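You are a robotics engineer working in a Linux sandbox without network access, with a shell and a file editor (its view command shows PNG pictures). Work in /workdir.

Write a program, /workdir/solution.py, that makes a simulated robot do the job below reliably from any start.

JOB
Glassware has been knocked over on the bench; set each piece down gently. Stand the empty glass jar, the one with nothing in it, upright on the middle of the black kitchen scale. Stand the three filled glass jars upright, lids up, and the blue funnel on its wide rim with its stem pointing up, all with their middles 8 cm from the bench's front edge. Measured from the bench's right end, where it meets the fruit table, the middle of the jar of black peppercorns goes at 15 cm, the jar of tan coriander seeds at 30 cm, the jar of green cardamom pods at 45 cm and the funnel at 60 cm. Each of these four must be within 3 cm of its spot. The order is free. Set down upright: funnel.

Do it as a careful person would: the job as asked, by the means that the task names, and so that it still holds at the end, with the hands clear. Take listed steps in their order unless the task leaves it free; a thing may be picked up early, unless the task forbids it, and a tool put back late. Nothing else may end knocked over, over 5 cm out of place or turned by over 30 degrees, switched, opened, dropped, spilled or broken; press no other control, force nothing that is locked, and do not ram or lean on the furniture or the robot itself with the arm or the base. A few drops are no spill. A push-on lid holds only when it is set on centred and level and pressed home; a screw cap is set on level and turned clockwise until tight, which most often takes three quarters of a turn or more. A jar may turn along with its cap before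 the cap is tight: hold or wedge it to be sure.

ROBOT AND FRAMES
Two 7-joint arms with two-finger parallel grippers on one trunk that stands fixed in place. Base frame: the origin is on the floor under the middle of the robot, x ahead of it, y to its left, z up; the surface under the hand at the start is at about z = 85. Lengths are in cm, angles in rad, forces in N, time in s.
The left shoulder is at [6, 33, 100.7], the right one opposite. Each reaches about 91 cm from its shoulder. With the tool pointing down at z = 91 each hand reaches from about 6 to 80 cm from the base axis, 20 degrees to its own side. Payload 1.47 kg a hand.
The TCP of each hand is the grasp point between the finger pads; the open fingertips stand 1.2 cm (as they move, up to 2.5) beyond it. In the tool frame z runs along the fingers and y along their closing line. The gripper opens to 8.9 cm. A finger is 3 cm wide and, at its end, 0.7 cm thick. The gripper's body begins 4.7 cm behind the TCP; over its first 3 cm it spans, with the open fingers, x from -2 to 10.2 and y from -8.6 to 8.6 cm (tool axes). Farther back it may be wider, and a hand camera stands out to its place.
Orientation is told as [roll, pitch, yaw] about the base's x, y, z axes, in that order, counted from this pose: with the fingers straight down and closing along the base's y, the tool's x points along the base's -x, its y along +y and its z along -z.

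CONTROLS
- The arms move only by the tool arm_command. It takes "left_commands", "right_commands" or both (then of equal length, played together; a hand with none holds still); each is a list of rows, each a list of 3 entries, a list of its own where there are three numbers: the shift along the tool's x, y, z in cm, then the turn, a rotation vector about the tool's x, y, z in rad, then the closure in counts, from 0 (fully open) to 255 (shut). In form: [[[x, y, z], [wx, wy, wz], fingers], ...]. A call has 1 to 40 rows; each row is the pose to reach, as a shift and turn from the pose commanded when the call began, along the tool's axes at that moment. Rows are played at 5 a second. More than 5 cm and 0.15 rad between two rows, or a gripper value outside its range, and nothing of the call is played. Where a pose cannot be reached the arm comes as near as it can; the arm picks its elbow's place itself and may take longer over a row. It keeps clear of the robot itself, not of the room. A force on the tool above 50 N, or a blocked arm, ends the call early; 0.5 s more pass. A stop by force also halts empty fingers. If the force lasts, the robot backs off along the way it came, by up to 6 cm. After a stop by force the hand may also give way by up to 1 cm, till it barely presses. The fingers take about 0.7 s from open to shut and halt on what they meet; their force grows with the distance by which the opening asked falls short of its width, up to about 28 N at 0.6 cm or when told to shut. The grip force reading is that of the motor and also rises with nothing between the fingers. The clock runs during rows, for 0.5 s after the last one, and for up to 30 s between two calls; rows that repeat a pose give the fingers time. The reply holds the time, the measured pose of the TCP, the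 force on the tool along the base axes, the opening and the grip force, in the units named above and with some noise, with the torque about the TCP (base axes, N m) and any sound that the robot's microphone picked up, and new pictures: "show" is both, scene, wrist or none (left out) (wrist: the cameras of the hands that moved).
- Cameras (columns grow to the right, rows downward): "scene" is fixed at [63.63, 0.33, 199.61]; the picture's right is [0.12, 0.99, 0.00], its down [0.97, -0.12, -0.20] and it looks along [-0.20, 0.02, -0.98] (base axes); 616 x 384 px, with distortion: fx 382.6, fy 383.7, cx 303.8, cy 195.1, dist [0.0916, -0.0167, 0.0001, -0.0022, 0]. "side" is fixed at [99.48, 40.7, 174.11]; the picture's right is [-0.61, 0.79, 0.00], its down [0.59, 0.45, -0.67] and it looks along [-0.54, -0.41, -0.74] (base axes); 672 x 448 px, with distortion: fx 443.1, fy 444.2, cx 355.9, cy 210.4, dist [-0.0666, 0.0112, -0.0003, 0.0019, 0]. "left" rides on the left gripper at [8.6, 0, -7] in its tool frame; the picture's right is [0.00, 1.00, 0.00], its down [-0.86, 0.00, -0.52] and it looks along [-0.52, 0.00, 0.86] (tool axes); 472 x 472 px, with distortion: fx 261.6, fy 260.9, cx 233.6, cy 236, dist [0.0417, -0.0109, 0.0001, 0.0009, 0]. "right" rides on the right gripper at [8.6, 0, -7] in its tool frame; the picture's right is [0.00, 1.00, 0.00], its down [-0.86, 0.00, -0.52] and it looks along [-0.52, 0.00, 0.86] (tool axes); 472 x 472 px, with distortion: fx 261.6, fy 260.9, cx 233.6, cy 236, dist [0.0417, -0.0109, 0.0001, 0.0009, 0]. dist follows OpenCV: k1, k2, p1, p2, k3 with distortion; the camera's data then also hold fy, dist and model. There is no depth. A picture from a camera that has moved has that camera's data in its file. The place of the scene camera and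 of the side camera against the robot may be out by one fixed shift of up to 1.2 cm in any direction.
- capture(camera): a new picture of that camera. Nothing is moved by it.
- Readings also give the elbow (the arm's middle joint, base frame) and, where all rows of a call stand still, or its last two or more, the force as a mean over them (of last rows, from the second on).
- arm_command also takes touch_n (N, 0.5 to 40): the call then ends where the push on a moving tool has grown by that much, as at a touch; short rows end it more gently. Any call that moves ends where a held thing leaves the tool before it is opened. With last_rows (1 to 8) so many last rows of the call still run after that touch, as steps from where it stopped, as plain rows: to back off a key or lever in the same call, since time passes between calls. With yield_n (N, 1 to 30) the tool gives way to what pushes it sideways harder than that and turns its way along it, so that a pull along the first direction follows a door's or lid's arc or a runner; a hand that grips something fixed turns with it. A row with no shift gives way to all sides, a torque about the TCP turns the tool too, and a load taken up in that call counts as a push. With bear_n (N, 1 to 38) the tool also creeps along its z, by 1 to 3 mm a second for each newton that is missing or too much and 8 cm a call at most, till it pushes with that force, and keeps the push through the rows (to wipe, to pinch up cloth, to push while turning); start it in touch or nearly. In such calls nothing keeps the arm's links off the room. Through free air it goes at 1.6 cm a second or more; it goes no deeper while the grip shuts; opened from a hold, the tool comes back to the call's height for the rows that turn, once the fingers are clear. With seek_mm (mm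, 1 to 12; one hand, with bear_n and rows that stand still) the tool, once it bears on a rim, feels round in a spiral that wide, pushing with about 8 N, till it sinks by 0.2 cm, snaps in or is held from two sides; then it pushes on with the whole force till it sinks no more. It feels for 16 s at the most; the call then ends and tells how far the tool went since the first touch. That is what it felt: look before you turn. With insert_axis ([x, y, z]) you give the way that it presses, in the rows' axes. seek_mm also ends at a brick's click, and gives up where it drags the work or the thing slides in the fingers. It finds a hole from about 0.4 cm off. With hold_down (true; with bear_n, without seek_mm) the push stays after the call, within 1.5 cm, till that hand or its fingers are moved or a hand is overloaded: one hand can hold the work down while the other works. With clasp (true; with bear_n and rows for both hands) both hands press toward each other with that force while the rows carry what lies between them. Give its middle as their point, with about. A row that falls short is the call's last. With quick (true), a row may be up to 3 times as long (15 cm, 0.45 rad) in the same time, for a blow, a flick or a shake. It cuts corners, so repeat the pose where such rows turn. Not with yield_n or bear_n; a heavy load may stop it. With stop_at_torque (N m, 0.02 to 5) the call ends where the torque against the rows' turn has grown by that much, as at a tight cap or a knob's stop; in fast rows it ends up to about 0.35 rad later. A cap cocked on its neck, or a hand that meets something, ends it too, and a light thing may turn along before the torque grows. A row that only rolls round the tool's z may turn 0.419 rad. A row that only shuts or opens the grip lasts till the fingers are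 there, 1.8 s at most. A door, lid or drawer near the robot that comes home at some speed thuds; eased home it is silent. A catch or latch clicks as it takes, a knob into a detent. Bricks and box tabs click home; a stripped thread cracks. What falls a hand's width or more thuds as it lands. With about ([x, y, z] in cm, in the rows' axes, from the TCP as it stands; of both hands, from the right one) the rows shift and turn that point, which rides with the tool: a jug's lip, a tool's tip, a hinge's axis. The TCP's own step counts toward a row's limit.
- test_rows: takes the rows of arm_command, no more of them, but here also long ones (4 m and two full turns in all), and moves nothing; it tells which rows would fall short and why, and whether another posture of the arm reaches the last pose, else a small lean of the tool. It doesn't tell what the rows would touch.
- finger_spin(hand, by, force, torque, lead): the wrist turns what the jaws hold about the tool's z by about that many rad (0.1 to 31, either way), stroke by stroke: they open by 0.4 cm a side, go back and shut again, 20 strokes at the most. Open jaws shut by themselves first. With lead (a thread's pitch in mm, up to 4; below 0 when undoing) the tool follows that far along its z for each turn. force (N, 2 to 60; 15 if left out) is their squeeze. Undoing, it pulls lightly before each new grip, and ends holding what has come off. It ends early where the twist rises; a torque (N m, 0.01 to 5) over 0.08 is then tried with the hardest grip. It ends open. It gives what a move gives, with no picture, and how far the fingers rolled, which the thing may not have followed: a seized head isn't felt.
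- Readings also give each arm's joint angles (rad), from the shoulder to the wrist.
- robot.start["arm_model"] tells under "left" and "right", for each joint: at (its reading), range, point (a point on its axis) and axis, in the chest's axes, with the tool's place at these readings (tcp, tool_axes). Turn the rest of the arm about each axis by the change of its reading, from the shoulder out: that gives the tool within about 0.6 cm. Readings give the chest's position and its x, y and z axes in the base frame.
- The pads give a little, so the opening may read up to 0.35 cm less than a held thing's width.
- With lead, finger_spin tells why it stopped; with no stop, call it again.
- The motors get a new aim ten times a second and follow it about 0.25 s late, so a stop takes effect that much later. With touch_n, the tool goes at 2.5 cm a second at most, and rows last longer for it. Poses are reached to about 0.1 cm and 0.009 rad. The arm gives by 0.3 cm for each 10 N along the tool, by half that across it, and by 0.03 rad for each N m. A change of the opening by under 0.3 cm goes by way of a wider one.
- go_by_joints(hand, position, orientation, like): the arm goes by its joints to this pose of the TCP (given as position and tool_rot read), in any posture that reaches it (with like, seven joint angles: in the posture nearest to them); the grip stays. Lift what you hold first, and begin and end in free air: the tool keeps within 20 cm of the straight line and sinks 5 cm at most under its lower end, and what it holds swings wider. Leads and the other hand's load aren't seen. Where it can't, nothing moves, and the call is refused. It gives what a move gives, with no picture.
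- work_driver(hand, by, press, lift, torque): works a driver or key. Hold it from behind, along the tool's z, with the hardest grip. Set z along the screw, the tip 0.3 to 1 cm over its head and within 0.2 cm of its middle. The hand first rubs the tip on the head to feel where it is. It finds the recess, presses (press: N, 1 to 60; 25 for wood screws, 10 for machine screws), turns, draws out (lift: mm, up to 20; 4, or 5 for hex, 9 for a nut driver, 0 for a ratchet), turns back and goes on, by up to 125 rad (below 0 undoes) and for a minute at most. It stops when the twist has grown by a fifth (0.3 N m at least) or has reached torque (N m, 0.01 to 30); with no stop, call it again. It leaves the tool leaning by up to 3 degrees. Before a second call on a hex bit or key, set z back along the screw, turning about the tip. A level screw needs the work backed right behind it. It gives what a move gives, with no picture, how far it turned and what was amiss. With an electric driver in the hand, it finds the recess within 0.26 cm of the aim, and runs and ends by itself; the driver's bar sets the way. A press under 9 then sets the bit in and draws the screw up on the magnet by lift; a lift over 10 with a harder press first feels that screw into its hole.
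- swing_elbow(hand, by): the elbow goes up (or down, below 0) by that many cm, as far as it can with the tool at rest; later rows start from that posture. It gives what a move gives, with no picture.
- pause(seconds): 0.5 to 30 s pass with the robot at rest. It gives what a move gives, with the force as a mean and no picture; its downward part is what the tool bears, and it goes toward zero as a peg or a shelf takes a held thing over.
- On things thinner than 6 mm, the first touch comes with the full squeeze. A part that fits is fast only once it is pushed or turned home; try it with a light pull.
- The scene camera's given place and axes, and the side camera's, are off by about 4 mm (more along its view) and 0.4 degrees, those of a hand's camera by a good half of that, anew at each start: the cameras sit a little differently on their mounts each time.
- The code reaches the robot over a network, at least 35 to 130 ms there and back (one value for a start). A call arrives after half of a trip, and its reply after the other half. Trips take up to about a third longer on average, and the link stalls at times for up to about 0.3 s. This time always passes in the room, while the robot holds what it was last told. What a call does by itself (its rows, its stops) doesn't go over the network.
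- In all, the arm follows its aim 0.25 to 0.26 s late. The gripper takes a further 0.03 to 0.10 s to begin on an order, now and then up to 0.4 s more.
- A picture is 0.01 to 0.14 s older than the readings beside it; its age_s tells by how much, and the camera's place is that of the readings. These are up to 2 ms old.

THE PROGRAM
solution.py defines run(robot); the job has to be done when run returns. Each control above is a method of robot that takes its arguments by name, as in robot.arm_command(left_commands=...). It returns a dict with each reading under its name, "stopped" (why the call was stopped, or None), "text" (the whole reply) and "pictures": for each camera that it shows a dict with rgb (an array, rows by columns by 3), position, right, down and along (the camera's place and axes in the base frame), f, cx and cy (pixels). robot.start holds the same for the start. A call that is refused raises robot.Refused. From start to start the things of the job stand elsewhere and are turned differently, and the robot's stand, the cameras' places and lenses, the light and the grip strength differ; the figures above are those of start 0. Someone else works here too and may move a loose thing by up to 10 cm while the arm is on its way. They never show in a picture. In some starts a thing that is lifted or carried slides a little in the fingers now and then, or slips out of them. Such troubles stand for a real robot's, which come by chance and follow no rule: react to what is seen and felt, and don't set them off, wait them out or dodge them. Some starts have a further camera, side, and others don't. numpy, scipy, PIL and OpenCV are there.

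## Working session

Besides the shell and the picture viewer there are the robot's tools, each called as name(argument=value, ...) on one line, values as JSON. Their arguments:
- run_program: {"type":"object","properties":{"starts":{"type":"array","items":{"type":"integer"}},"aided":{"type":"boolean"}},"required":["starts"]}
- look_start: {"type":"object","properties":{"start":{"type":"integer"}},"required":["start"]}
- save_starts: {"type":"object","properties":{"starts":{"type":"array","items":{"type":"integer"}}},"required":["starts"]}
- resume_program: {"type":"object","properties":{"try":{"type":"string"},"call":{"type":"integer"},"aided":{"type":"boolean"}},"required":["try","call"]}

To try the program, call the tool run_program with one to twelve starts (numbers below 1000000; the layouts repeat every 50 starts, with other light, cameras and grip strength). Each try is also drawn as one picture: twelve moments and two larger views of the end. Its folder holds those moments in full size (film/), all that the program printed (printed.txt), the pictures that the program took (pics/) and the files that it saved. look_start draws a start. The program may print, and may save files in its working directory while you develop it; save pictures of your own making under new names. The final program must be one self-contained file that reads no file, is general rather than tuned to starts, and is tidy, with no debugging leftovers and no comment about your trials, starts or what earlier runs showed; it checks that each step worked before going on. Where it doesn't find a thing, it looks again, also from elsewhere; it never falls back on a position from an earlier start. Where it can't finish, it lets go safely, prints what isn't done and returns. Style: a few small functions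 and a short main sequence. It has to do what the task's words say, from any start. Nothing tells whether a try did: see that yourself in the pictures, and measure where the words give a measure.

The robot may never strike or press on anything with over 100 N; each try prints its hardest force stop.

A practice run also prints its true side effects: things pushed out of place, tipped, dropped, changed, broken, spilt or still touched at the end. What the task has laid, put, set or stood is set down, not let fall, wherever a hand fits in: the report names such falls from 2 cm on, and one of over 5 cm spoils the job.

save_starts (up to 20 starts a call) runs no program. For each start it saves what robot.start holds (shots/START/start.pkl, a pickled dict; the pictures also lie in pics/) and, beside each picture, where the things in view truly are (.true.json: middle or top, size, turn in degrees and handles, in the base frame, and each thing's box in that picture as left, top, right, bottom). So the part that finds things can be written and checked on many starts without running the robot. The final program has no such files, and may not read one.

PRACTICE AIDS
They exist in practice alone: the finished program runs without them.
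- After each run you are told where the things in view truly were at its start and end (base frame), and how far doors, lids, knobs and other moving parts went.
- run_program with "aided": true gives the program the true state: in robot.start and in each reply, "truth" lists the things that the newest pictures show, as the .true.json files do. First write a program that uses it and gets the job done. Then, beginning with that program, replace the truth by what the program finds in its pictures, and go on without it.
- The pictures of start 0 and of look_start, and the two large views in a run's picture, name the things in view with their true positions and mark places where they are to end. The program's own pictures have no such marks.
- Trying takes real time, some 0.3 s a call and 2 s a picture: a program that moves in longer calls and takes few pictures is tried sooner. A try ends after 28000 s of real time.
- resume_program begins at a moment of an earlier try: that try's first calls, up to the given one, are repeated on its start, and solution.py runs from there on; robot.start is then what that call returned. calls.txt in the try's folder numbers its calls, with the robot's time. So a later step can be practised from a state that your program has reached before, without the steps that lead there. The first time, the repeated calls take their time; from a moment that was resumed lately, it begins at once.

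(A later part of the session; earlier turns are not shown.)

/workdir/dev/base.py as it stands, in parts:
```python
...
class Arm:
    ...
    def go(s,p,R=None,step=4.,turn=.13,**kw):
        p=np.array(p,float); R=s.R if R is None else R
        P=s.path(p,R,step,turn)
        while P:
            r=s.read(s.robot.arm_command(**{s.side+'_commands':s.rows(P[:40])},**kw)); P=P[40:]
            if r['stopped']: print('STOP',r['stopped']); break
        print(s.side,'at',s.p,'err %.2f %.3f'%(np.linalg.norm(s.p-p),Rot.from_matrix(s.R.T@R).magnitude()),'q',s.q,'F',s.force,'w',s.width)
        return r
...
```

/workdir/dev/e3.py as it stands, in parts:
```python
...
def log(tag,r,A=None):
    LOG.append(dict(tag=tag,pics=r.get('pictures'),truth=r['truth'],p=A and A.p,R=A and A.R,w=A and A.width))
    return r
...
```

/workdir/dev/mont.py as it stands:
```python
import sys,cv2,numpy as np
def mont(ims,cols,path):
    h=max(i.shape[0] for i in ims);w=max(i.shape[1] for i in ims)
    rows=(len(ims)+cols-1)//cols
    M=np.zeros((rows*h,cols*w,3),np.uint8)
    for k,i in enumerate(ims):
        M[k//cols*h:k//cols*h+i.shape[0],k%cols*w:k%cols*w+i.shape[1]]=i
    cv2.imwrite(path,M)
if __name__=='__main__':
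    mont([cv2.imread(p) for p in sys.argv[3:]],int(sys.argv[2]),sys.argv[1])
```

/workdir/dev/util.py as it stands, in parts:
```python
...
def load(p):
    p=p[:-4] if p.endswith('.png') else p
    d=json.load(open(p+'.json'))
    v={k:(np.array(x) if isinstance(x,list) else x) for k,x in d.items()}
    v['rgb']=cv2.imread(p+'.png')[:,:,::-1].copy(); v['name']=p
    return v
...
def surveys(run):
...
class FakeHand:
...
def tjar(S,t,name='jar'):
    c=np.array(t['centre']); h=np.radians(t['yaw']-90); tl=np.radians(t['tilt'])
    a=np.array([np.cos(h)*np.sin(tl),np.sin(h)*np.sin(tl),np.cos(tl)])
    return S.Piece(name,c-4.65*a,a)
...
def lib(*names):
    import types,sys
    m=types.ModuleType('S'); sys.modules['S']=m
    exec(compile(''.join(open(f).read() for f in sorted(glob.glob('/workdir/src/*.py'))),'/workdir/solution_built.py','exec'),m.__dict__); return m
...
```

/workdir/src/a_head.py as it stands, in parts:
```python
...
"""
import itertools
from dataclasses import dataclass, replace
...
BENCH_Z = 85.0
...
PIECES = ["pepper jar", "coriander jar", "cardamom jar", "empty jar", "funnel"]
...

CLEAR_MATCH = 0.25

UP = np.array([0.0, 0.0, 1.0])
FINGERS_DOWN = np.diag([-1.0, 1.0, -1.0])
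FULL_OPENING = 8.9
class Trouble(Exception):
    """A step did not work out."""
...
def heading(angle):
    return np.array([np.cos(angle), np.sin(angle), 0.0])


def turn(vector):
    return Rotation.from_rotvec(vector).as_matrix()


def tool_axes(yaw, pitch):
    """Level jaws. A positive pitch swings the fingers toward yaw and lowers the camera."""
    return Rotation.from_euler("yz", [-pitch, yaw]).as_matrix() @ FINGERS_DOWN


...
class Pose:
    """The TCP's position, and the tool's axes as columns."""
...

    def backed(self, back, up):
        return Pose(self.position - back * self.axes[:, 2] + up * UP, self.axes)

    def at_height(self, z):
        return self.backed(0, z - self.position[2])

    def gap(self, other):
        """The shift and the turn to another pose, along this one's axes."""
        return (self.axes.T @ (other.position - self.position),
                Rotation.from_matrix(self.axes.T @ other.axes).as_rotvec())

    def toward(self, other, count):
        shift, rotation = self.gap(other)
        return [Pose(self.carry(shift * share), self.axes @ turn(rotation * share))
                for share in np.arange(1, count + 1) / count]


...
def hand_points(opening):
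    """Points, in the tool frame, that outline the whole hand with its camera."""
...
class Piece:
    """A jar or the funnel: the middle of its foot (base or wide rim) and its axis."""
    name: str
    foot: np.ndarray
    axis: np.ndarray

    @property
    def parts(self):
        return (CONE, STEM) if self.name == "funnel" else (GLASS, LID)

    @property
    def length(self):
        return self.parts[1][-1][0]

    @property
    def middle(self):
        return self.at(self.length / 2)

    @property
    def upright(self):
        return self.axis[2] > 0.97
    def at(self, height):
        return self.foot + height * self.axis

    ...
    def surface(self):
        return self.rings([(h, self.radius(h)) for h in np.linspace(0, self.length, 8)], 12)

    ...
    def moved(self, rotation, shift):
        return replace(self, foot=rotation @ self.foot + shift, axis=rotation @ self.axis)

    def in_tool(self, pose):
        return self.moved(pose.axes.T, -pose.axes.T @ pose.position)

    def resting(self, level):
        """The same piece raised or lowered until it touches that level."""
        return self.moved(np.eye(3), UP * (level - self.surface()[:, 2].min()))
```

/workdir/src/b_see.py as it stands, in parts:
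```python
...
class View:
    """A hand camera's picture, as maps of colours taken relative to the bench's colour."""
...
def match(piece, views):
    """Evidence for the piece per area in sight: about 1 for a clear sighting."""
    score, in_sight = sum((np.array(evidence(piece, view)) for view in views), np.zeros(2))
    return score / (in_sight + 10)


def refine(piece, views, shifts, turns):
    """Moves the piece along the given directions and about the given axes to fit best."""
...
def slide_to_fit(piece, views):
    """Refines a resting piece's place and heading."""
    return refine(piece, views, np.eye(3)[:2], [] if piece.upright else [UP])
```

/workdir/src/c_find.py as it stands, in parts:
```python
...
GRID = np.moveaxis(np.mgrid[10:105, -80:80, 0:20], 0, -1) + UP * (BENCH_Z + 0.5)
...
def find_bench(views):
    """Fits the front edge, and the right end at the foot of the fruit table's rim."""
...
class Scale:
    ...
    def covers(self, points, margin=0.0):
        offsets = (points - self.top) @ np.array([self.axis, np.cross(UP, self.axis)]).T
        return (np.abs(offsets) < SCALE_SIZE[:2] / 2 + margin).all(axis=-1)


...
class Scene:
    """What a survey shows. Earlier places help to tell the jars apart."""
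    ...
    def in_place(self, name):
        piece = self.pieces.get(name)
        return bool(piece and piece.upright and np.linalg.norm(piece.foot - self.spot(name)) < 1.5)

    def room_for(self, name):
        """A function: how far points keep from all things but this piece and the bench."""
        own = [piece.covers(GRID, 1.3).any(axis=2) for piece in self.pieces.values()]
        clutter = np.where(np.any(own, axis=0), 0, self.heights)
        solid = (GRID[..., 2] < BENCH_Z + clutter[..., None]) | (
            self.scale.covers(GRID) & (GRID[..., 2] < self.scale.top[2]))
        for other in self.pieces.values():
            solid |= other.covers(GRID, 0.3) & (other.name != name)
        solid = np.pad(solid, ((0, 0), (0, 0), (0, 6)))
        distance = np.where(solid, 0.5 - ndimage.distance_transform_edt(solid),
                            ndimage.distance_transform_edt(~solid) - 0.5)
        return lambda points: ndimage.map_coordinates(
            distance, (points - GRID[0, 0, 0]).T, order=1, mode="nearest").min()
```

```bash
cd /workdir && python3 - <<'E'
s=open('src/c_find.py').read()
a=s.index("    def room_for")
s=s[:a]+'''    def room_for(self, name):
        """A function: how far points keep from all things but this piece and the bench."""
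        own = [piece.covers(GRID, 1.3).any(axis=2) for piece in self.pieces.values()]
        clutter = np.where(np.any(own, axis=0), 0, self.heights)
        solid = (GRID[..., 2] < BENCH_Z + clutter[..., None]) | (
            self.scale.covers(GRID) & (GRID[..., 2] < self.scale.top[2]))
        for other in self.pieces.values():
            solid |= other.covers(GRID, 0.2) & (other.name != name)
        solid = np.logical_or.accumulate(solid[..., ::-1], axis=2)[..., ::-1]
        solid = np.pad(solid, ((0, 0), (0, 0), (0, 6)))
        distance = np.where(solid, 0.5 - ndimage.distance_transform_edt(solid),
                            ndimage.distance_transform_edt(~solid) - 0.5)
        return lambda points: ndimage.map_coordinates(
            distance, (points - GRID[0, 0, 0]).T, order=1, mode="nearest").min()
'''
open('src/c_find.py','w').write(s)
s=open('src/a_head.py').read()
s=s.replace("CLEAR_MATCH = 0.25\n\n","""# Where the left hand takes its pictures, as x, y, z and pitch; the last pose is its rest.
SURVEY = [(58, 36, 116, -0.54), (50, 14, 118, -0.54), (34, 14, 120, -0.26), (36, 42, 120, -0.26)]
SURVEY_SHIFTS = [(0, 0, 0), (4, 9, -2), (-6, 4, 3)]
TRAVEL_Z = 105.0
LIFTS = (3, 4.5, 6, 8, 10, 13, 16)
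ROUNDS = 25

""")
open('src/a_head.py','w').write(s)
E
cat > src/d_arm.py <<'E'


# ---------------------------------------------------------------- arms

class Chain:
    """An arm's kinematics, for many postures at once."""
    SEEDS = np.array([[0, 0.3, 0, 1.2, 0, 1, roll] for roll in (-2, 0, 2)])

    def __init__(self, start, side):
        model = {key: np.array(value) for key, value in start["arm_model"][side].items()}
        chest = Pose(np.array(start["chest position"]), np.array(start["chest axes"]).T)
        self.zero, self.limits = model["at"], model["range"].T
        self.points, self.axes = chest.carry(model["point"]), model["axis"] @ chest.axes.T
        self.tool = Pose(chest.carry(model["tcp"]), chest.axes @ model["tool_axes"].T)

    def forward(self, joints):
        """The TCP's positions and axes, and the Jacobians with 30 cm counted as one rad."""
        rotation, shift, points, axes = np.tile(np.eye(3), (len(joints), 1, 1)), 0, [], []
        for point, axis, angles in zip(self.points, self.axes, (joints - self.zero).T):
            points.append(rotation @ point + shift)
            axes.append(rotation @ axis)
            rotation = rotation @ turn(np.outer(angles, axis))
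            shift = points[-1] - rotation @ point
        position = rotation @ self.tool.position + shift
        jacobian = np.dstack([np.cross(axes, position - points) / 30, axes]).transpose(1, 2, 0)
        return position, rotation @ self.tool.axes, jacobian

    def solve(self, joints, poses, steps):
        """Elbow-up postures at the poses, and their slack to the limits (-1: out of reach)."""
        positions, axes = np.array([p.position for p in poses]), np.array([p.axes for p in poses])
        for left in range(steps, 0, -1):
            position, tool, jacobian = self.forward(joints)
            error = np.hstack([(positions - position) / 30,
                               Rotation.from_matrix(axes @ tool.transpose(0, 2, 1)).as_rotvec()])
            pull = joints[..., None] * np.eye(7)[:, [2]] * (-0.2 if left > 4 else 0)
            across = jacobian.transpose(0, 2, 1)
            change = (pull + across @ np.linalg.solve(
                jacobian @ across + 0.003 * np.eye(6), error[..., None] - jacobian @ pull))[..., 0]
            change /= np.maximum(1, np.abs(change).max(axis=1, keepdims=True) / 0.4)
            joints = np.clip(joints + change, *self.limits)
        slack = np.minimum(joints - self.limits[0], self.limits[1] - joints).min(axis=1)
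        return joints, np.where(np.linalg.norm(error, axis=1) < 0.015, slack, -1)

    def postures(self, poses):
        """The best posture at each pose, and its slack."""
        tried = [self.solve(np.tile(seed, (len(poses), 1)), poses, 40) for seed in self.SEEDS]
        joints, slack = map(np.array, zip(*tried))
        return joints[slack.argmax(axis=0), np.arange(len(poses))], slack.max(axis=0)

    def slack_along(self, routes):
        """The least slack on each of these routes of equally many poses."""
        stations = list(zip(*routes))
        joints, least = self.postures(stations[0])
        for poses in stations[1:]:
            joints, slack = self.solve(joints, poses, 10)
            least = np.minimum(least, slack)
        return least


class Hand:
    """One arm with its gripper and camera."""

    def __init__(self, robot, side):
        self.robot, self.side, self.mirror = robot, side, [1, 1 if side == "left" else -1, 1]
        self.chain = Chain(robot.start, side)
        self.closure = 0
        self.bench_colour = np.array([160.0, 100.0, 85.0])
        self.read(robot.start)

    def read(self, reply):
        rotation = Rotation.from_euler("xyz", reply[f"{self.side}_tool_rot"]).as_matrix()
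        self.pose = Pose(np.array(reply[f"{self.side}_position"]), rotation @ FINGERS_DOWN)
        self.opening = reply[f"{self.side}_width"]
        return reply

    def commands(self, poses):
        rows = [[*(part.tolist() for part in self.pose.gap(pose)), self.closure] for pose in poses]
        return {f"{self.side}_commands": rows}

    def path(self, goal, step):
        shift, rotation = map(np.linalg.norm, self.pose.gap(goal))
        return self.pose.toward(goal, int(max(shift / step, rotation / 0.1)) + 1)

    def slide(self, goal, step=4.0, **guard):
        """Moves in a straight line. Returns why it was stopped, or None."""
        path = self.path(goal, step)
        for first in range(0, len(path), 40):
            reply = self.robot.arm_command(**self.commands(path[first:first + 40]), **guard)
            if self.read(reply)["stopped"]:
                return reply["stopped"]
        return None

    def move(self, goal, step=4.0, **guard):
        """Moves in a straight line and checks that it arrived."""
        stopped = self.slide(goal, step, **guard)
        shift, rotation = map(np.linalg.norm, self.pose.gap(goal))
        if stopped or shift > 0.7 or rotation > 0.06:
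            raise Trouble(f"the {self.side} hand did not arrive: {stopped or 'it fell short'}")

    def travel(self, goal):
        """Goes to a pose high in free air, with the elbow up."""
        self.read(self.robot.go_by_joints(
            hand=self.side, position=goal.position.tolist(),
            orientation=Rotation.from_matrix(goal.axes @ FINGERS_DOWN).as_euler("xyz").tolist(),
            like=self.chain.postures([goal])[0][0].tolist()))
        if np.linalg.norm(goal.position - self.pose.position) > 2:
            raise Trouble(f"the {self.side} arm did not arrive")

    def reaches(self, poses):
        return "fall short" not in self.robot.test_rows(**self.commands(poses))["text"]

    def grip(self, opening):
        self.closure = round(255 * (1 - opening / FULL_OPENING))
        self.read(self.robot.arm_command(**self.commands([self.pose] * 2)))

    def holds(self, piece):
        low, high = (0.8, 3.0) if piece.name == "funnel" else (4.2, 5.9)
        return self.closure == 255 and low < self.opening < high

    def look(self):
        return View(self.robot.capture(camera=self.side)["pictures"][self.side], self)

    def survey_pose(self, station, shift=(0, 0, 0)):
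        return Pose(np.add(station[:3], shift) * self.mirror, tool_axes(np.pi, station[3]))

    def rest(self):
        """Rises clear of everything and goes to its side of the bench."""
        if self.pose.position[2] < TRAVEL_Z + 3:
            self.slide(self.pose.at_height(TRAVEL_Z + 5), 2.5)
        self.travel(self.survey_pose(SURVEY[-1]))
        self.grip(FULL_OPENING)
E
cat > src/e_plan.py <<'E'


# ---------------------------------------------------------------- planning

@dataclass
class Plan:
    """One hand's way to move one piece: down to grasp, up by lift, across, down to place."""
    hand: Hand
    piece: Piece
    grasp: Pose
    place: Pose
    cost: float
    lift: float = 6.0

    def crossing(self, count):
        raised = self.grasp.raised(self.lift)
        return [raised] + raised.toward(self.place.raised(self.lift), count)

    def route(self):
        return [self.grasp.at_height(TRAVEL_Z), self.grasp, *self.crossing(6),
                self.place.raised(-1), self.place.at_height(TRAVEL_Z)]

    def likeness(self, other):
        apart = np.linalg.norm([self.grasp.gap(other.grasp)[1], self.place.gap(other.place)[1]])
        return max(0, 1 - apart) * (self.hand is other.hand and self.piece.name == other.piece.name)


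def grasps(piece):
    """Poses with level jaws round a jar's body or the funnel's stem."""
    if piece.upright:
        stances = itertools.product(range(0, 360, 30), (-40, -20, 0))
    else:
        along = np.degrees(np.arctan2(piece.axis[1], piece.axis[0]))
        stances = itertools.product((along, along + 180), range(-65, 46, 10))
    height, back = (8.8, 1.7) if piece.name == "funnel" else (7.2, 0) if piece.upright else (5.3, 0.8)
    for stance in stances:
        axes = tool_axes(*np.radians(stance))
        yield Pose(piece.at(height) - back * axes[:, 2], axes)


def standing(held, axes, spot):
    """The pose, as near as can be to these axes, that stands the held piece on the spot."""
    axis = axes @ held.axis
    axes = turn(np.cross(axis, UP) / np.sinc(np.arccos(min(axis[2], 1)) / np.pi)) @ axes
    return Pose(spot - axes @ held.foot, axes)


def crowding(clearance):
    """The cost of passing things at this distance."""
    return np.inf if clearance < -0.6 else 0.5 * max(0, 2.2 - clearance) ** 2


def grasp_and_place(piece, spot, room):
    """The pairs of poses at which the open hand fits, each with its cost."""
    outline = hand_points(piece.opening)

    def cost(pose):
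        points = pose.carry(outline)
        if points[:, 2].min() < BENCH_Z + 0.2 or pose.axes[2, 2] > 0.1:
            return np.inf
        return crowding(room(points)) + 2 * (1 + pose.axes[2, 2])

    for grasp in grasps(piece):
        if cost(grasp) == np.inf or piece.covers(grasp.carry(outline), 0.1).any():
            continue
        for spin in np.arange(12) * np.pi / 6:
            place = standing(piece.in_tool(grasp), turn(UP * spin) @ grasp.axes, spot)
            total = cost(grasp) + cost(place) + 0.2 * np.linalg.norm(grasp.gap(place)[1])
            if total < np.inf:
                yield grasp, place, total


def with_lift(plan, room):
    """The plan with the lift that best keeps the piece both low and clear of things."""
    held = plan.piece.in_tool(plan.grasp).surface()
    body = np.vstack([held, hand_points(plan.piece.opening - 2.5)[::2]])
    options = []
    for lift in LIFTS:
        points = np.vstack([pose.carry(body) for pose in replace(plan, lift=lift).crossing(16)[2:]])
        clearance = min(room(points), points[:, 2].min() - BENCH_Z)
        options.append(replace(plan, lift=lift, cost=plan.cost + crowding(clearance) + 0.12 * lift))
    return min(options, key=lambda option: option.cost)


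def plans_for(name, scene, hands, failed):
    """The best few plans to put this piece on its spot; none if the spot is taken."""
    piece, spot, room = scene.pieces[name], scene.spot(name), scene.room_for(name)
    options = list(grasp_and_place(piece, spot, room))
    if not options or room(Piece(name, spot + 2.5 * UP, UP).surface()) < 0:
        return []
    plans = []
    for hand in hands:
        drafts = [Plan(hand, piece, *option) for option in options]
        for plan, slack in zip(drafts, hand.chain.slack_along([p.route() for p in drafts])):
            if slack > 0.05:
                plan.cost += 3 * max(0, 0.55 - slack) + 0.7 * sum(map(plan.likeness, failed))
                plans.append(plan)
    return [with_lift(plan, room) for plan in sorted(plans, key=lambda plan: plan.cost)[:20]]


def next_plan(names, scene, hands, failed):
    """The safest plan for any of these pieces, the earlier ones being preferred."""
    ranked = [(plan.cost + 0.6 * rank + 0.3 * sum(f.piece.name == name for f in failed), plan)
              for rank, name in enumerate(names) if name in scene.pieces
              for plan in plans_for(name, scene, hands, failed) if plan.cost < np.inf]
    if not ranked:
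        raise Trouble("no piece that is left is in sight and in reach")
    return min(ranked, key=lambda entry: entry[0])[1]
E
cat > src/f_do.py <<'E'


# ---------------------------------------------------------------- doing the job

def photograph(hands, shift):
    """Takes both hands through the survey poses and returns their views."""
    views = []
    for station in SURVEY:
        paths = [hand.path(hand.survey_pose(station, shift), 4.0) for hand in hands]
        commands = {}
        for hand, path in zip(hands, paths):
            commands.update(hand.commands(path + path[-1:] * (max(map(len, paths)) - len(path))))
        reply = hands[0].robot.arm_command(**commands, show="wrist")
        for hand in hands:
            hand.read(reply)
            views.append(View(reply["pictures"][hand.side], hand))
    return views


def survey(hands, earlier):
    """Finds everything on the bench; looks again from elsewhere while something is missing."""
    views, scene = [], None
    for shift in SURVEY_SHIFTS:
        views += photograph(hands, shift)
        with contextlib.suppress(Trouble):
            scene = (Scene(views, earlier.bench, earlier.pieces) if earlier
                     else Scene(views, find_bench(views), {}))
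            if len(scene.pieces) == len(PIECES):
                break
    if scene is None:
        raise Trouble("the bench's edges or the scale are not in sight")
    return scene


def confirmed(plan):
    """Looks at the piece from close by, and shifts the grasp if it lies a little elsewhere."""
    piece, views = plan.piece, [plan.hand.look()]
    seen = slide_to_fit(piece, views)
    if match(seen, views) < match(piece, views) + 0.05:
        seen = piece
    spin = turn(UP * np.cross(piece.axis, seen.axis)[2])
    if (match(seen, views) < 0.3 or np.linalg.norm(seen.middle - piece.middle) > 1.5
            or seen.axis @ piece.axis < 0.96):
        raise Trouble(f"the {piece.name} is not where it was seen")
    position = seen.middle + spin @ (plan.grasp.position - piece.middle)
    return replace(plan, piece=seen, grasp=Pose(position, spin @ plan.grasp.axes))


def pick(plan):
    """Comes down on the piece, looking on the way, and grips it. Returns the plan as updated."""
    hand = plan.hand
    hand.grip(plan.piece.opening)
    hand.travel(plan.route()[0])
    if not hand.reaches(plan.route()[1:]):
        raise Trouble(f"the {hand.side} arm cannot take the {plan.piece.name} that way")
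    for height in (6.0, 0.0):
        plan = confirmed(plan)
        hand.move(plan.grasp.raised(height), touch_n=5)
    confirmed(plan)
    hand.grip(0)
    if not hand.holds(plan.piece):
        hand.grip(plan.piece.opening)
        raise Trouble(f"the fingers did not close on the {plan.piece.name}")
    return plan


def carry(plan):
    """Brings the piece upright over its spot. Returns the pose at which it will stand there."""
    hand, held = plan.hand, plan.piece.in_tool(plan.grasp)
    for pose in plan.crossing(1):
        hand.move(pose, 2.0)
        if not hand.holds(held):
            raise Trouble(f"the {held.name} is no longer in the fingers")
    if held.name != "funnel":
        return plan.place
    x, y, z = hand.pose.axes.T
    seen = refine(held.moved(hand.pose.axes, hand.pose.position), [hand.look()], [x, z], [y])
    place = standing(seen.in_tool(hand.pose), hand.pose.axes, plan.place.carry(held.foot))
    hand.move(place.raised(3), 1.0, touch_n=3)
    return place


def lower(hand, pose):
    """Lets the held piece down slowly until it bears on something near that pose."""
    hand.slide(pose.raised(1), 0.5, touch_n=2)
    if hand.pose.position[2] > pose.position[2] + 2:
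        raise Trouble("something is in the way under the piece")
    if not hand.slide(pose.raised(-2.5), 0.25, touch_n=2):
        raise Trouble("the piece found nothing to stand on")


def transfer(plan):
    """Moves the piece to its spot, or else lays it back where it was, and lets go."""
    plan = pick(plan)
    hand = plan.hand
    try:
        lower(hand, carry(plan))
    except Trouble:
        if hand.holds(plan.piece):
            raised = plan.grasp.raised(plan.lift)
            hand.slide(hand.pose.at_height(max(raised.position[2], hand.pose.position[2] + 2)), 2.0)
            hand.slide(raised, 2.0)
            lower(hand, plan.grasp)
        raise
    finally:
        if hand.opening > 0.5:
            hand.grip(plan.piece.opening)


def run(robot):
    hands = [Hand(robot, side) for side in ("left", "right")]
    scene, plan, failed, left = None, None, [], PIECES
    for rounds_left in range(ROUNDS, -1, -1):
        try:
            for hand in [plan.hand] if plan else hands:
                hand.rest()
            plan = None
            scene = survey(hands, scene)
            left = [name for name in PIECES if not scene.in_place(name)]
            if not left or not rounds_left:
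                break
            plan = next_plan(left, scene, hands, failed)
            transfer(plan)
            scene.pieces[plan.piece.name] = Piece(plan.piece.name, scene.spot(plan.piece.name), UP)
        except (Trouble, robot.Refused) as trouble:
            print(f"Looking again, as {trouble}")
            failed += [plan] if plan else []
    print(f"Not in place: {', '.join(left)}" if left else "All five pieces are in place.")
E
python3 - <<'E'
s=open('/workdir/src/a_head.py').read()
s=s.replace('''    def backed(self, back, up):
        return Pose(self.position - back * self.axes[:, 2] + up * UP, self.axes)

    def at_height(self, z):
        return self.backed(0, z - self.position[2])
''','''    def raised(self, by):
        return Pose(self.position + by * UP, self.axes)

    def at_height(self, z):
        return self.raised(z - self.position[2])
''')
s=s.replace("import itertools","import contextlib\nimport itertools")
s=s.replace('''    @property
    def middle(self):''','''    @property
    def opening(self):
        """How wide the fingers open for it."""
        return 5.0 if self.name == "funnel" else 7.7

    @property
    def middle(self):''')
open('/workdir/src/a_head.py','w').write(s)
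E
cat > dev/t17.py <<'E'
from util import *
import time,sys
S=lib()
class R: pass
for run in sorted(glob.glob('runs/006_*'))[int(sys.argv[1])::2]:
    n=run.split('start')[1]; r=R(); r.start=pickle.load(open(f'shots/{n}/start.pkl','rb'))
    hands=[S.Hand(r,s) for s in('left','right')]
    sv=surveys(run)[0]; t0=time.time()
    V=[S.View(v,FakeHand(v)) for v in sv['views'] if v['cam']!='scene']
    sc=S.Scene(V,S.find_bench(V),{}); t1=time.time()
    TJ=[tjar(S,t) for t in sv['truth'] if t['name']=='glass spice jar']
    print(n,'errs',{k[:4]:round(float(min(np.linalg.norm(t.middle-p.middle) for t in TJ)),1) for k,p in sc.pieces.items() if k!='funnel'},'%.1fs'%(t1-t0))
    left=list(S.PIECES)
    while left:
        t0=time.time()
        try: p=S.next_plan(left,sc,hands,[])
        except S.Trouble as e: print('   ',left,e); break
        yp=lambda P:(round(np.degrees(np.arctan2(P.axes[1,1],P.axes[0,1]))-90)%360, round(np.degrees(np.arctan2(-P.axes[2,0],-P.axes[2,2]))))
        print('   ',p.piece.name[:4],p.hand.side[0],yp(p.grasp),yp(p.place),p.lift,'%.1f %.1fs'%(p.cost,time.time()-t0))
        left.remove(p.piece.name); sc.heights[p.piece.covers(S.GRID,1.5).any(axis=2)]=0; sc.pieces[p.piece.name]=S.Piece(p.piece.name,sc.spot(p.piece.name),S.UP)
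E
(OMP_NUM_THREADS=1 python3 dev/t17.py 0 >out/l0.txt 2>&1 & OMP_NUM_THREADS=1 python3 dev/t17.py 1 >out/l1.txt 2>&1; wait); cat out/l0.txt out/l1.txt
```

```text
1 errs {'pepp': 0.4, 'cori': 0.5, 'card': 0.4, 'empt': 0.4} 7.3s
    pepp r (150, 0) (150, 0) 8 1.8 3.6s
    card l (180, -45) (180, 45) 4.5 2.0 2.4s
    empt l (179, -45) (179, 45) 4.5 2.0 1.7s
    cori r (270, -45) (150, 45) 8 2.7 1.1s
    funn l (102, -35) (42, 78) 8 3.3 0.5s
16 errs {'pepp': 0.1, 'cori': 0.1, 'card': 0.1, 'empt': 0.2} 6.5s
    pepp r (150, 0) (150, 0) 8 1.3 4.3s
    cori r (271, -45) (271, 45) 4.5 2.1 2.6s
    card l (180, -45) (180, 45) 4.5 2.0 1.9s
    empt l (179, -45) (179, 45) 4.5 2.0 1.2s
    funn l (103, -35) (43, 78) 8 3.3 0.5s
2 errs {'pepp': 0.3, 'cori': 0.4, 'card': 0.1, 'empt': 0.3} 5.9s
    pepp r (270, -20) (270, -20) 8 1.4 4.3s
    cori r (270, -35) (270, 55) 3 2.3 2.5s
    card l (181, -45) (181, 45) 4.5 2.0 1.9s
    empt l (180, -45) (180, 45) 4.5 2.1 1.2s
    funn l (103, -35) (193, 78) 6 5.0 0.5s
7 errs {'pepp': 0.3, 'cori': 0.2, 'card': 0.1, 'empt': 0.5} 7.0s
    pepp r (90, 0) (90, 0) 8 1.7 3.8s
    card l (180, -45) (180, 45) 4.5 2.0 2.7s
    empt r (0, 35) (330, -55) 4.5 2.1 1.9s
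    cori r (270, -45) (240, 45) 16 3.4 1.1s
    funn l (103, -35) (193, 78) 8 3.4 0.5s
12 errs {'pepp': 0.2, 'cori': 0.2, 'card': 0.2, 'empt': 0.3} 7.5s
    pepp r (90, 0) (90, 0) 8 1.7 3.3s
    card l (180, -45) (180, 45) 4.5 2.0 2.5s
    empt r (0, 35) (300, -55) 4.5 2.1 1.8s
    cori r (270, -45) (240, 45) 16 3.4 1.1s
    funn l (104, -35) (194, 78) 8 3.4 0.5s
18 errs {'pepp': 0.2, 'cori': 0.3, 'card': 0.2, 'empt': 0.2} 7.7s
    pepp r (120, 0) (120, 0) 8 1.7 3.6s
    card l (180, -45) (180, 45) 4.5 2.0 2.5s
    empt r (180, -45) (120, 45) 4.5 2.1 1.8s
    cori r (269, -45) (209, 45) 10 3.0 1.1s
    funn l (103, -35) (133, 78) 8 3.3 0.5s
4 errs {'pepp': 0.2, 'cori': 0.1, 'card': 0.2, 'empt': 0.2} 6.2s
    pepp r (300, -20) (270, -20) 8 1.6 3.6s
    card l (180, -45) (180, 45) 4.5 2.0 2.5s
    empt r (0, 35) (330, -55) 4.5 2.1 1.9s
    cori r (270, -45) (210, 45) 13 3.2 1.3s
    funn l (102, -35) (192, 78) 6 4.8 0.5s
9 errs {'pepp': 0.2, 'cori': 0.2, 'card': 0.2, 'empt': 0.3} 6.5s
    pepp r (300, -20) (300, -20) 8 1.5 3.8s
    card l (180, -45) (180, 45) 4.5 2.0 2.6s
    empt l (180, -45) (180, 45) 4.5 2.0 1.8s
    cori r (270, -55) (240, 35) 10 2.8 1.2s
    funn l (103, -35) (133, 78) 8 3.3 0.5s
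```

```bash
cd /workdir && cat > dev/t18.py <<'E'
from util import *
S=lib()
a=1.8;sl=S.FUNNEL_SLOPE
for name,ax in (('funnel',S.heading(a)*np.cos(sl)-S.UP*np.sin(sl)),('jar',S.heading(a))):
  p=S.Piece(name,np.array([70,18,90.]),ax).resting(85); print(p.foot,p.at(8.8))
  for g in S.grasps(p):
    o=g.carry(S.hand_points(p.opening)); c=g.carry(S.hand_points(1.8 if name=='funnel' else 5.2))
    pl=S.standing(p.in_tool(g),g.axes,np.array([35,0,85.]))
    if pl.axes[2,2]<.1: print(round(np.degrees(np.arctan2(-g.axes[2,0],-g.axes[2,2]))),round(np.degrees(np.arctan2(-pl.axes[2,0],-pl.axes[2,2]))),'z %.2f open %.2f closed %.2f'%(g.position[2],o[:,2].min(),c[:,2].min()),p.covers(o,.1).sum(),'place %.1f'%pl.carry(S.hand_points(p.opening))[:,2].min())
E
python3 dev/t18.py
```

```text
[70.   18.   90.31] [68.15 25.91 86.93]
-65 48 z 87.65 open 85.34 closed 85.24 0 place 91.3
-55 58 z 87.91 open 85.39 closed 85.25 0 place 89.2
-45 68 z 88.14 open 85.48 closed 85.31 0 place 87.2
-35 78 z 88.33 open 85.62 closed 85.42 0 place 85.5
-25 88 z 88.47 open 85.80 closed 85.58 0 place 83.9
25 -88 z 88.47 open 85.80 closed 85.58 0 place 89.9
35 -78 z 88.33 open 85.62 closed 85.42 0 place 92.0
45 -68 z 88.14 open 85.02 closed 85.02 0 place 92.2
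[70.   18.   87.62] [68.   26.57 87.62]
-65 25 z 87.96 open 85.91 closed 85.66 0 place 88.9
-55 35 z 88.08 open 85.92 closed 85.57 0 place 88.8
-45 45 z 88.18 open 85.98 closed 85.55 0 place 87.8
-35 55 z 88.27 open 86.08 closed 85.59 0 place 85.7
-25 65 z 88.34 open 86.24 closed 85.70 0 place 83.8
-15 75 z 88.39 open 86.44 closed 85.86 0 place 82.2
-5 85 z 88.42 open 86.67 closed 86.07 0 place 80.7
5 95 z 88.42 open 86.67 closed 86.07 0 place 79.2
-5 -95 z 88.42 open 86.67 closed 86.07 0 place 83.7
5 -85 z 88.42 open 86.67 closed 86.07 0 place 86.9
15 -75 z 88.39 open 86.44 closed 85.86 0 place 88.6
25 -65 z 88.34 open 86.24 closed 85.70 0 place 88.6
35 -55 z 88.27 open 86.08 closed 85.59 0 place 88.6
45 -45 z 88.18 open 85.07 closed 85.07 0 place 88.7
```

```bash
cd /workdir && python3 - <<'E'
import re
s=open('src/a_head.py').read()
a=s.index("# Where the left hand takes"); b=s.index("TRAVEL_Z")
s=s[:a]+'''# Where the hands take their pictures, as x, y, z and pitch; they rest at the last pose.
SURVEY = {
    "left": [(56, 58, 116, -0.54), (52, 16, 118, -0.54), (34, 14, 120, -0.26), (36, 42, 120, -0.26)],
    "right": [(58, -36, 116, -0.54), (50, -13, 118, -0.54), (34, -14, 120, -0.26), (36, -40, 120, -0.26)],
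}
SURVEY_SHIFTS = [(0, 0, 0), (4, 9, -2), (-6, -9, 3)]
'''+s[b:]
open('src/a_head.py','w').write(s)
s=open('src/d_arm.py').read()
s=s.replace('''self.robot, self.side, self.mirror = robot, side, [1, 1 if side == "left" else -1, 1]''','''self.robot, self.side = robot, side''')
s=s.replace('''        return Pose(np.add(station[:3], shift) * self.mirror, tool_axes(np.pi, station[3]))''','''        *position, pitch = SURVEY[self.side][station]
        return Pose(np.add(position, shift, dtype=float), tool_axes(np.pi, pitch))''')
s=s.replace("self.survey_pose(SURVEY[-1])","self.survey_pose(-1)")
open('src/d_arm.py','w').write(s)
s=open('src/f_do.py').read()
s=s.replace("for station in SURVEY:",'for station in range(len(SURVEY["left"])):')
open('src/f_do.py','w').write(s)
s=open('src/e_plan.py').read()
s=s.replace('''        if points[:, 2].min() < BENCH_Z + 0.2 or pose.axes[2, 2] > 0.1:
            return np.inf
        return crowding(room(points)) + 2 * (1 + pose.axes[2, 2])
''','''        over_bench = points[outline[:, 2] < -2.5, 2].min() - BENCH_Z
        return crowding(room(points)) + crowding(over_bench - 1.2) + 2 * (1 + pose.axes[2, 2])
''')
s=s.replace("plan.cost + 0.6 * rank + 0.3 *","plan.cost + 1.5 * rank + 0.5 *")
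open('src/e_plan.py','w').write(s)
E
cat > dev/wrap.py <<'E'


# ---- practice only
import pickle as _pk, time as _tm, traceback as _tb
_run = run
_LOG = []
class _Rec:
    def __init__(s, robot): s._r = robot; s.start = robot.start; s.Refused = robot.Refused
    def __getattr__(s, name):
        def call(**kw):
            e = dict(call=name, kw=kw, stack=[f.name for f in _tb.extract_stack()[-7:-1]]); _LOG.append(e)
            try: r = getattr(s._r, name)(**kw)
            except s.Refused as x: e['refused'] = str(x); raise
            e['reply'] = {k: v for k, v in r.items() if k != 'pictures'}
            e['pics'] = {k: {a: (b if a != 'rgb' else cv2.imencode('.png', b)[1]) for a, b in v.items()} for k, v in (r.get('pictures') or {}).items()}
            return r
        return call
def _note(f):
    def g(*a):
        r = f(*a)
        if isinstance(r, Plan): _LOG.append(dict(call=f.__name__, name=r.piece.name, side=r.hand.side, foot=r.piece.foot, axis=r.piece.axis, grasp=(r.grasp.position, r.grasp.axes), place=(r.place.position, r.place.axes), lift=r.lift, cost=r.cost))
        else: _LOG.append(dict(call=f.__name__, pieces={k: (p.foot, p.axis) for k, p in r.pieces.items()}, corner=r.bench.corner, inward=r.bench.inward, scale=(r.scale.top, r.scale.axis), heights=r.heights))
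        return r
    return g
next_plan, confirmed, survey = map(_note, (next_plan, confirmed, survey))
def run(robot):
    _LOG.clear()
    try: _run(_Rec(robot))
    finally: _pk.dump(dict(start={k: v for k, v in robot.start.items() if k != 'pictures'}, log=_LOG), open('log.pkl', 'wb'))
E
cat > dev/build.sh <<'E'
cd /workdir; cat src/*.py > solution.py; [ "$1" = final ] || cat dev/wrap.py >> solution.py; python3 -c "import ast;ast.parse(open('/workdir/solution.py').read())"; wc -l solution.py
E
sh dev/build.sh; python3 dev/t17.py 0 | head -12
```

```text
913 solution.py
1 errs {'pepp': 0.4, 'cori': 0.5, 'card': 0.4, 'empt': 0.4} 6.4s
    pepp r (150, 0) (150, 0) 8 1.8 3.4s
    cori r (270, -55) (270, 35) 6 2.7 2.3s
    card l (180, -55) (180, 35) 4.5 2.1 1.7s
    empt l (179, -45) (179, 45) 4.5 2.0 1.1s
    funn l (282, 25) (222, -88) 8 4.0 0.5s
16 errs {'pepp': 0.1, 'cori': 0.1, 'card': 0.1, 'empt': 0.2} 6.1s
    pepp r (150, 0) (150, 0) 8 1.3 4.1s
    cori r (271, -55) (271, 35) 4.5 2.2 2.5s
    card l (180, -55) (180, 35) 4.5 2.1 1.9s
    empt l (179, -45) (179, 45) 4.5 2.0 1.2s
    funn l (283, 25) (223, -88) 8 3.8 0.5s
```

run_program(starts=[0,2], aided=true)

```text
start 0: the program ran to its end; ended at 264 s after 115 calls; force stops 0; side effects: none; picture: runs/007_start0/film.png
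truly, at the start (base frame, cm): glass spice jar middle [53.1, 6.9, 87.7], turned -90.0 degrees; kitchen scale pan top [40.8, 33.0, 86.8], turned -90.0 degrees; glass spice jar middle [54.1, -8.8, 87.7], turned -90.0 degrees; packing bench top [40.0, 55.0, 85.0], turned -90.0 degrees; glass spice jar middle [62.0, -20.1, 87.7], turned 0.0 degrees; glass spice jar middle [70.6, -23.4, 89.6], turned -100.0 degrees; funnel middle [73.3, 24.4, 87.4], turned -8.0 degrees; lid middle [48.8, 6.9, 87.7], turned -90.0 degrees; kitchen scale tare button middle [30.4, 27.5, 86.9], slid to -0.0 (shut 0.0, open 0.2); kitchen scale middle [39.0, 33.0, 85.9], turned -90.0 degrees
truly, at the end (base frame, cm): glass spice jar middle [40.6, 33.0, 91.4], turned -31.0 degrees; kitchen scale pan top [40.8, 33.0, 86.8], turned -90.0 degrees; glass spice jar middle [35.1, -1.9, 89.6], turned -105.0 degrees; packing bench top [40.0, 55.0, 85.0], turned -90.0 degrees; glass spice jar middle [34.9, -17.1, 89.6], turned -40.0 degrees; glass spice jar middle [34.5, -31.6, 89.6], turned -71.0 degrees; funnel middle [36.1, 13.7, 91.2], turned 82.0 degrees; lid middle [40.6, 33.0, 95.7], turned -31.0 degrees; lid middle [34.5, -31.6, 93.9], turned -71.0 degrees; lid middle [34.9, -17.1, 93.9], turned -40.0 degrees; kitchen scale middle [39.0, 33.0, 85.9], turned -90.0 degrees; kitchen scale tare button middle [30.4, 27.5, 86.9], slid to -0.0 (shut 0.0, open 0.2); papaya middle [59.7, -63.2, 94.7], turned -172.0 degrees; papaya middle [43.5, -64.5, 86.1], turned 89.0 degrees; papaya middle [35.3, -65.3, 84.5], turned -90.0 degrees; flour scoop middle [64.0, 47.5, 87.1], turned 0.0 degrees
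truly, parts that move: kitchen scale tare button slides from 0 (shut) to 2 (open) mm: -0 at the start, -0 to -0 on the way, -0 at the end; cash box lid turns from 0 (shut) to 105 (open) degrees: -0 at the start, -0 to -0 on the way, -0 at the end; cash box key turns from 0 (shut) to -90 (open) degrees: -90 at the start, -90 to -90 on the way, -90 at the end
All five pieces are in place.

start 2: the program crashed; ended at 365 s after 158 calls; force stops 0; side effects: funnel was let fall 3 cm into its place; picture: runs/007_start2/film.png
truly, at the start (base frame, cm): glass spice jar middle [48.1, -3.1, 87.7], turned -90.0 degrees; kitchen scale pan top [35.8, 23.0, 86.8], turned -90.0 degrees; glass spice jar middle [49.1, -18.9, 87.7], turned -90.0 degrees; packing bench top [35.0, 45.0, 85.0], turned -90.0 degrees; glass spice jar middle [57.0, -30.2, 87.7], turned 0.0 degrees; glass spice jar middle [67.4, -33.5, 89.6], turned 56.0 degrees; funnel middle [68.3, 14.4, 87.4], turned -8.0 degrees; lid middle [43.8, -3.1, 87.7], turned -90.0 degrees; lid middle [44.9, -18.8, 87.7], turned -90.0 degrees; cash box lid middle [62.9, -13.0, 91.6], turned to -0.0 degrees (shut 0.0, open 105.0); cash box key middle [54.6, -12.7, 87.6], turned to -90.0 degrees (shut 0.0, open -90.0); kitchen scale middle [34.0, 23.0, 85.9], turned -90.0 degrees
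truly, at the end (base frame, cm): glass spice jar middle [35.1, 22.9, 91.4], turned -30.0 degrees; kitchen scale pan top [35.8, 23.0, 86.8], turned -90.0 degrees; glass spice jar middle [30.4, -12.2, 89.6], turned -105.0 degrees; packing bench top [35.0, 45.0, 85.0], turned -90.0 degrees; glass spice jar middle [30.4, -27.4, 89.6], turned 169.0 degrees; glass spice jar middle [30.5, -42.1, 89.6], turned 51.0 degrees; funnel middle [30.3, 3.9, 91.2], turned 88.0 degrees; lid middle [30.4, -12.2, 93.9], turned -105.0 degrees; kitchen scale tare button middle [25.4, 17.5, 86.9], slid to -0.0 (shut 0.0, open 0.2); lid middle [35.1, 22.9, 95.7], turned -30.0 degrees; kitchen scale middle [34.0, 23.0, 85.9], turned -90.0 degrees; lid middle [30.4, -27.4, 93.9], turned 169.0 degrees; cash box key middle [54.6, -12.7, 87.6], turned to -90.0 degrees (shut 0.0, open -90.0); cash box lid middle [62.9, -13.0, 91.6], turned to -0.0 degrees (shut 0.0, open 105.0); cash box middle [62.8, -13.0, 87.5], turned -90.0 degrees; chickpea tub middle [57.0, 50.0, 88.8], turned -90.0 degrees
truly, parts that move: cash box lid turns from 0 (shut) to 105 (open) degrees: -0 at the start, -0 to -0 on the way, -0 at the end; cash box key turns from 0 (shut) to -90 (open) degrees: -90 at the start, -90 to -90 on the way, -90 at the end; kitchen scale tare button slides from 0 (shut) to 2 (open) mm: -0 at the start, -0 to -0 on the way, -0 at the end
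Looking again, as the right hand did not arrive: stopped in row 4 (right hand): the held thing left the tool; the commanded pose is now the measured one
Looking again, as the funnel is not where it was seen
Traceback (most recent call last):
  File "solution.py", line 912, in run
    try: _run(_Rec(robot))
         ~~~~^^^^^^^^^^^^^
  File "solution.py", line 879, in run
    transfer(plan)
    ~~~~~~~~^^^^^^
  File "solution.py", line 853, in transfer
    lower(hand, carry(plan))
                ~~~~~^^^^^^
  File "solution.py", line 835, in carry
    hand.move(place.raised(3), 1.0, touch_n=3)
    ~~~~~~~~~^^^^^^^^^^^^^^^^^^^^^^^^^^^^^^^^^
  File "solution.py", line 612, in move
    stopped = self.slide(goal, step, **guard)
  File "solution.py", line 603, in slide
    path = self.path(goal, step)
  File "solution.py", line 599, in path
    return self.pose.toward(goal, int(max(shift / step, rotation / 0.1)) + 1)
           ~~~~~~~~~~~~~~~~^^^^^^^^^^^^^^^^^^^^^^^^^^^^^^^^^^^^^^^^^^^^^^^^^^
  File "solution.py", line 88, in toward
    for share in np.arange(1, count + 1) / count]
                 ~~~~~~~~~^^^^^^^^^^^^^^
numpy._core._exceptions._ArrayMemoryError: Unable to allocate 4.87 GiB for an array with shape (654053774,) and data type int64
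```

```bash
cd /workdir && cat >> dev/util.py <<'E'
def rec(run):
    D=pickle.load(open(f'{run}/log.pkl','rb'))
    for e in D['log']:
        for v in (e.get('pics') or {}).values(): v['rgb']=cv2.imdecode(v['rgb'],1)
    return D
def yp(R): return (round(np.degrees(np.arctan2(R[1,1],R[0,1]))-90)%360, round(np.degrees(np.arctan2(-R[2,0],-R[2,2]))))
def hand_of(S,reply,side):
    R=S.Rotation.from_euler('xyz',reply[side+'_tool_rot']).as_matrix()@S.FINGERS_DOWN
    return FakeHand(None,reply[side+'_width'],np.array(reply[side+'_position']),R)
def views_of(S,D):
    "index -> list of Views"
    last=D['start']; out={}; col={}
    for i,e in enumerate(D['log']):
        if 'reply' in e and 'left_position' in e['reply']: last=e['reply']
        for k,v in (e.get('pics') or {}).items():
            if k in('left','right'):
                h=hand_of(S,last,k)
                if k in col: h.bench_colour=col[k]
                V=S.View(v,h); V.hand=h; V.side=k; col[k]=h.bench_colour; out.setdefault(i,[]).append(V)
    return out
E
cat > dev/ls.py <<'E'
from util import *
import sys
D=pickle.load(open(sys.argv[1]+'/log.pkl','rb')); a,b=(int(x) for x in sys.argv[2:4]) if len(sys.argv)>2 else (0,0)
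side='left';n=0
for i,e in enumerate(D['log']):
    c=e['call']; n+='kw' in e
    if c=='next_plan': side=e['side']; print(i,'PLAN',e['name'],side,e['foot'].round(1),e['axis'].round(2),yp(e['grasp'][1]),yp(e['place'][1]),e['lift'],'%.1f'%e['cost'])
    elif 'refused' in e: print(i,'REFUSED',e['refused'][:200])
    elif a<=i<b:
        if c=='survey': print(i,'survey',{k[:4]:v[0].round(1).tolist() for k,v in e['pieces'].items()})
        elif c=='confirmed': print(i,c,e['foot'].round(1),e['axis'].round(2))
        elif 'photograph' not in e['stack']:
            r=e['reply']
            if side+'_position' in r: print(i,'#%d'%n,e['stack'][-2:],r['time_s'],r[side+'_position'],'w',r[side+'_width'],'F',r[side+'_force'],(r['stopped'] or '')[8:70])
            else: print(i,c,r['text'][:150] if c=='test_rows' else '')
E
python3 dev/ls.py runs/007_start0; python3 dev/ls.py runs/007_start2 155 200
```

```text
9 PLAN pepper jar right [ 70.3 -23.3  85. ] [0. 0. 1.] (270, -20) (300, -20) 8 1.3
35 PLAN coriander jar right [ 61.8 -15.7  87.6] [-0. -1.  0.] (270, -55) (300, 35) 3 2.3
61 PLAN cardamom jar left [58.7 -8.6 87.6] [-1. -0.  0.] (180, -55) (180, 35) 4.5 2.1
87 PLAN empty jar left [57.8  6.8 87.6] [-1.    0.02  0.  ] (179, -45) (179, 45) 4.5 2.0
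113 PLAN funnel left [73.7 19.  90.3] [-0.16  0.91 -0.38] (100, -45) (130, 68) 8 3.9
9 PLAN pepper jar right [ 67.6 -33.7  85. ] [0. 0. 1.] (270, -20) (270, -20) 8 1.4
31 PLAN pepper jar right [ 67.9 -33.7  85. ] [0. 0. 1.] (60, 0) (60, 0) 8 1.5
57 PLAN coriander jar right [ 57.2 -25.8  87.6] [ 0. -1.  0.] (270, -55) (150, 35) 3 2.6
83 PLAN cardamom jar left [ 53.7 -18.9  87.6] [-1.   -0.02  0.  ] (181, -55) (181, 35) 4.5 2.1
109 PLAN empty jar left [52.7 -3.4 87.6] [-1.    0.01  0.  ] (180, -45) (180, 45) 4.5 2.0
135 PLAN funnel left [68.8  8.7 90.3] [-0.22  0.9  -0.38] (103, -55) (133, 58) 8 3.2
155 #126 ['rest', 'slide'] 296.9 [32.9, -0.19, 101.58] w 4.91 F [-0.3, -0.4, -0.5] 
156 #127 ['rest', 'travel'] 299.7 [36.0, 42.02, 120.0] w 4.91 F [-0.3, 0.7, 0.2] 
157 #128 ['rest', 'grip'] 301.1 [36.01, 42.01, 120.0] w 8.88 F [0.2, 0.5, -1.1] 
162 survey {'funn': [32.0, 0.7, 85.0], 'pepp': [30.8, -42.3, 85.0], 'cori': [83.8, 39.2, 87.6], 'card': [25.0, -35.9, 87.6], 'empt': [34.9, 22.7, 86.8]}
163 PLAN funnel left [32.   0.7 85. ] [0. 0. 1.] (210, 0) (210, 0) 3 0.4
164 #133 ['pick', 'grip'] 321.6 [36.06, 42.11, 119.69] w 4.99 F [-0.1, 0.0, 0.4] 
165 #134 ['pick', 'travel'] 324.3 [32.03, 0.7, 104.93] w 4.99 F [0.3, 0.7, 0.1] 
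166 test_rows every row is in reach
167 capture 
168 confirmed [32.   0.7 85. ] [0. 0. 1.]
169 #137 ['move', 'slide'] 326.4 [32.06, 0.7, 101.6] w 4.99 F [-0.4, -0.3, 0.4] 
170 capture 
171 #139 ['rest', 'slide'] 327.8 [32.02, 0.64, 109.99] w 4.99 F [-0.2, -0.3, 0.7] 
172 #140 ['rest', 'travel'] 330.5 [35.95, 42.05, 119.94] w 4.99 F [0.2, 0.6, 0.1] 
173 #141 ['rest', 'grip'] 331.9 [35.96, 42.04, 119.95] w 8.9 F [0.1, -1.0, -0.7] 
178 survey {'funn': [37.4, -0.4, 85.0], 'pepp': [30.7, -42.2, 85.0], 'cori': [30.6, -27.5, 85.0], 'card': [77.4, 32.9, 87.6], 'empt': [35.0, 22.7, 86.8]}
179 PLAN funnel right [37.4 -0.4 85. ] [0. 0. 1.] (210, 0) (210, 0) 3 0.4
180 #146 ['pick', 'grip'] 351.6 [35.89, -39.88, 119.94] w 4.93 F [0.0, -1.1, 0.6] 
181 #147 ['pick', 'travel'] 354.0 [37.46, -0.39, 105.0] w 4.93 F [0.0, 0.2, 0.3] 
182 test_rows every row is in reach
183 capture 
184 confirmed [37.4 -0.4 85. ] [0. 0. 1.]
185 #150 ['move', 'slide'] 356.0 [37.29, -0.44, 101.5] w 4.93 F [-0.1, -0.5, 0.2] 
186 capture 
187 confirmed [37.4 -0.4 85. ] [0. 0. 1.]
188 #152 ['move', 'slide'] 359.8 [37.31, -0.32, 95.54] w 4.93 F [-0.4, 0.4, 0.0] 
189 capture 
190 confirmed [37.4 -0.4 85. ] [0. 0. 1.]
191 #154 ['pick', 'grip'] 361.3 [37.31, -0.32, 95.53] w 1.84 F [0.5, 0.8, 0.2] 
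192 #155 ['move', 'slide'] 362.2 [37.44, -0.27, 98.51] w 1.84 F [-0.3, 1.1, -0.1] 
193 #156 ['move', 'slide'] 363.6 [30.24, 2.78, 98.56] w 1.84 F [-0.2, 0.2, -0.1] 
194 capture 
195 #158 ['transfer', 'grip'] 365.1 [30.32, 2.83, 98.57] w 5.03 F [-0.4, 0.1, 0.2] 
```

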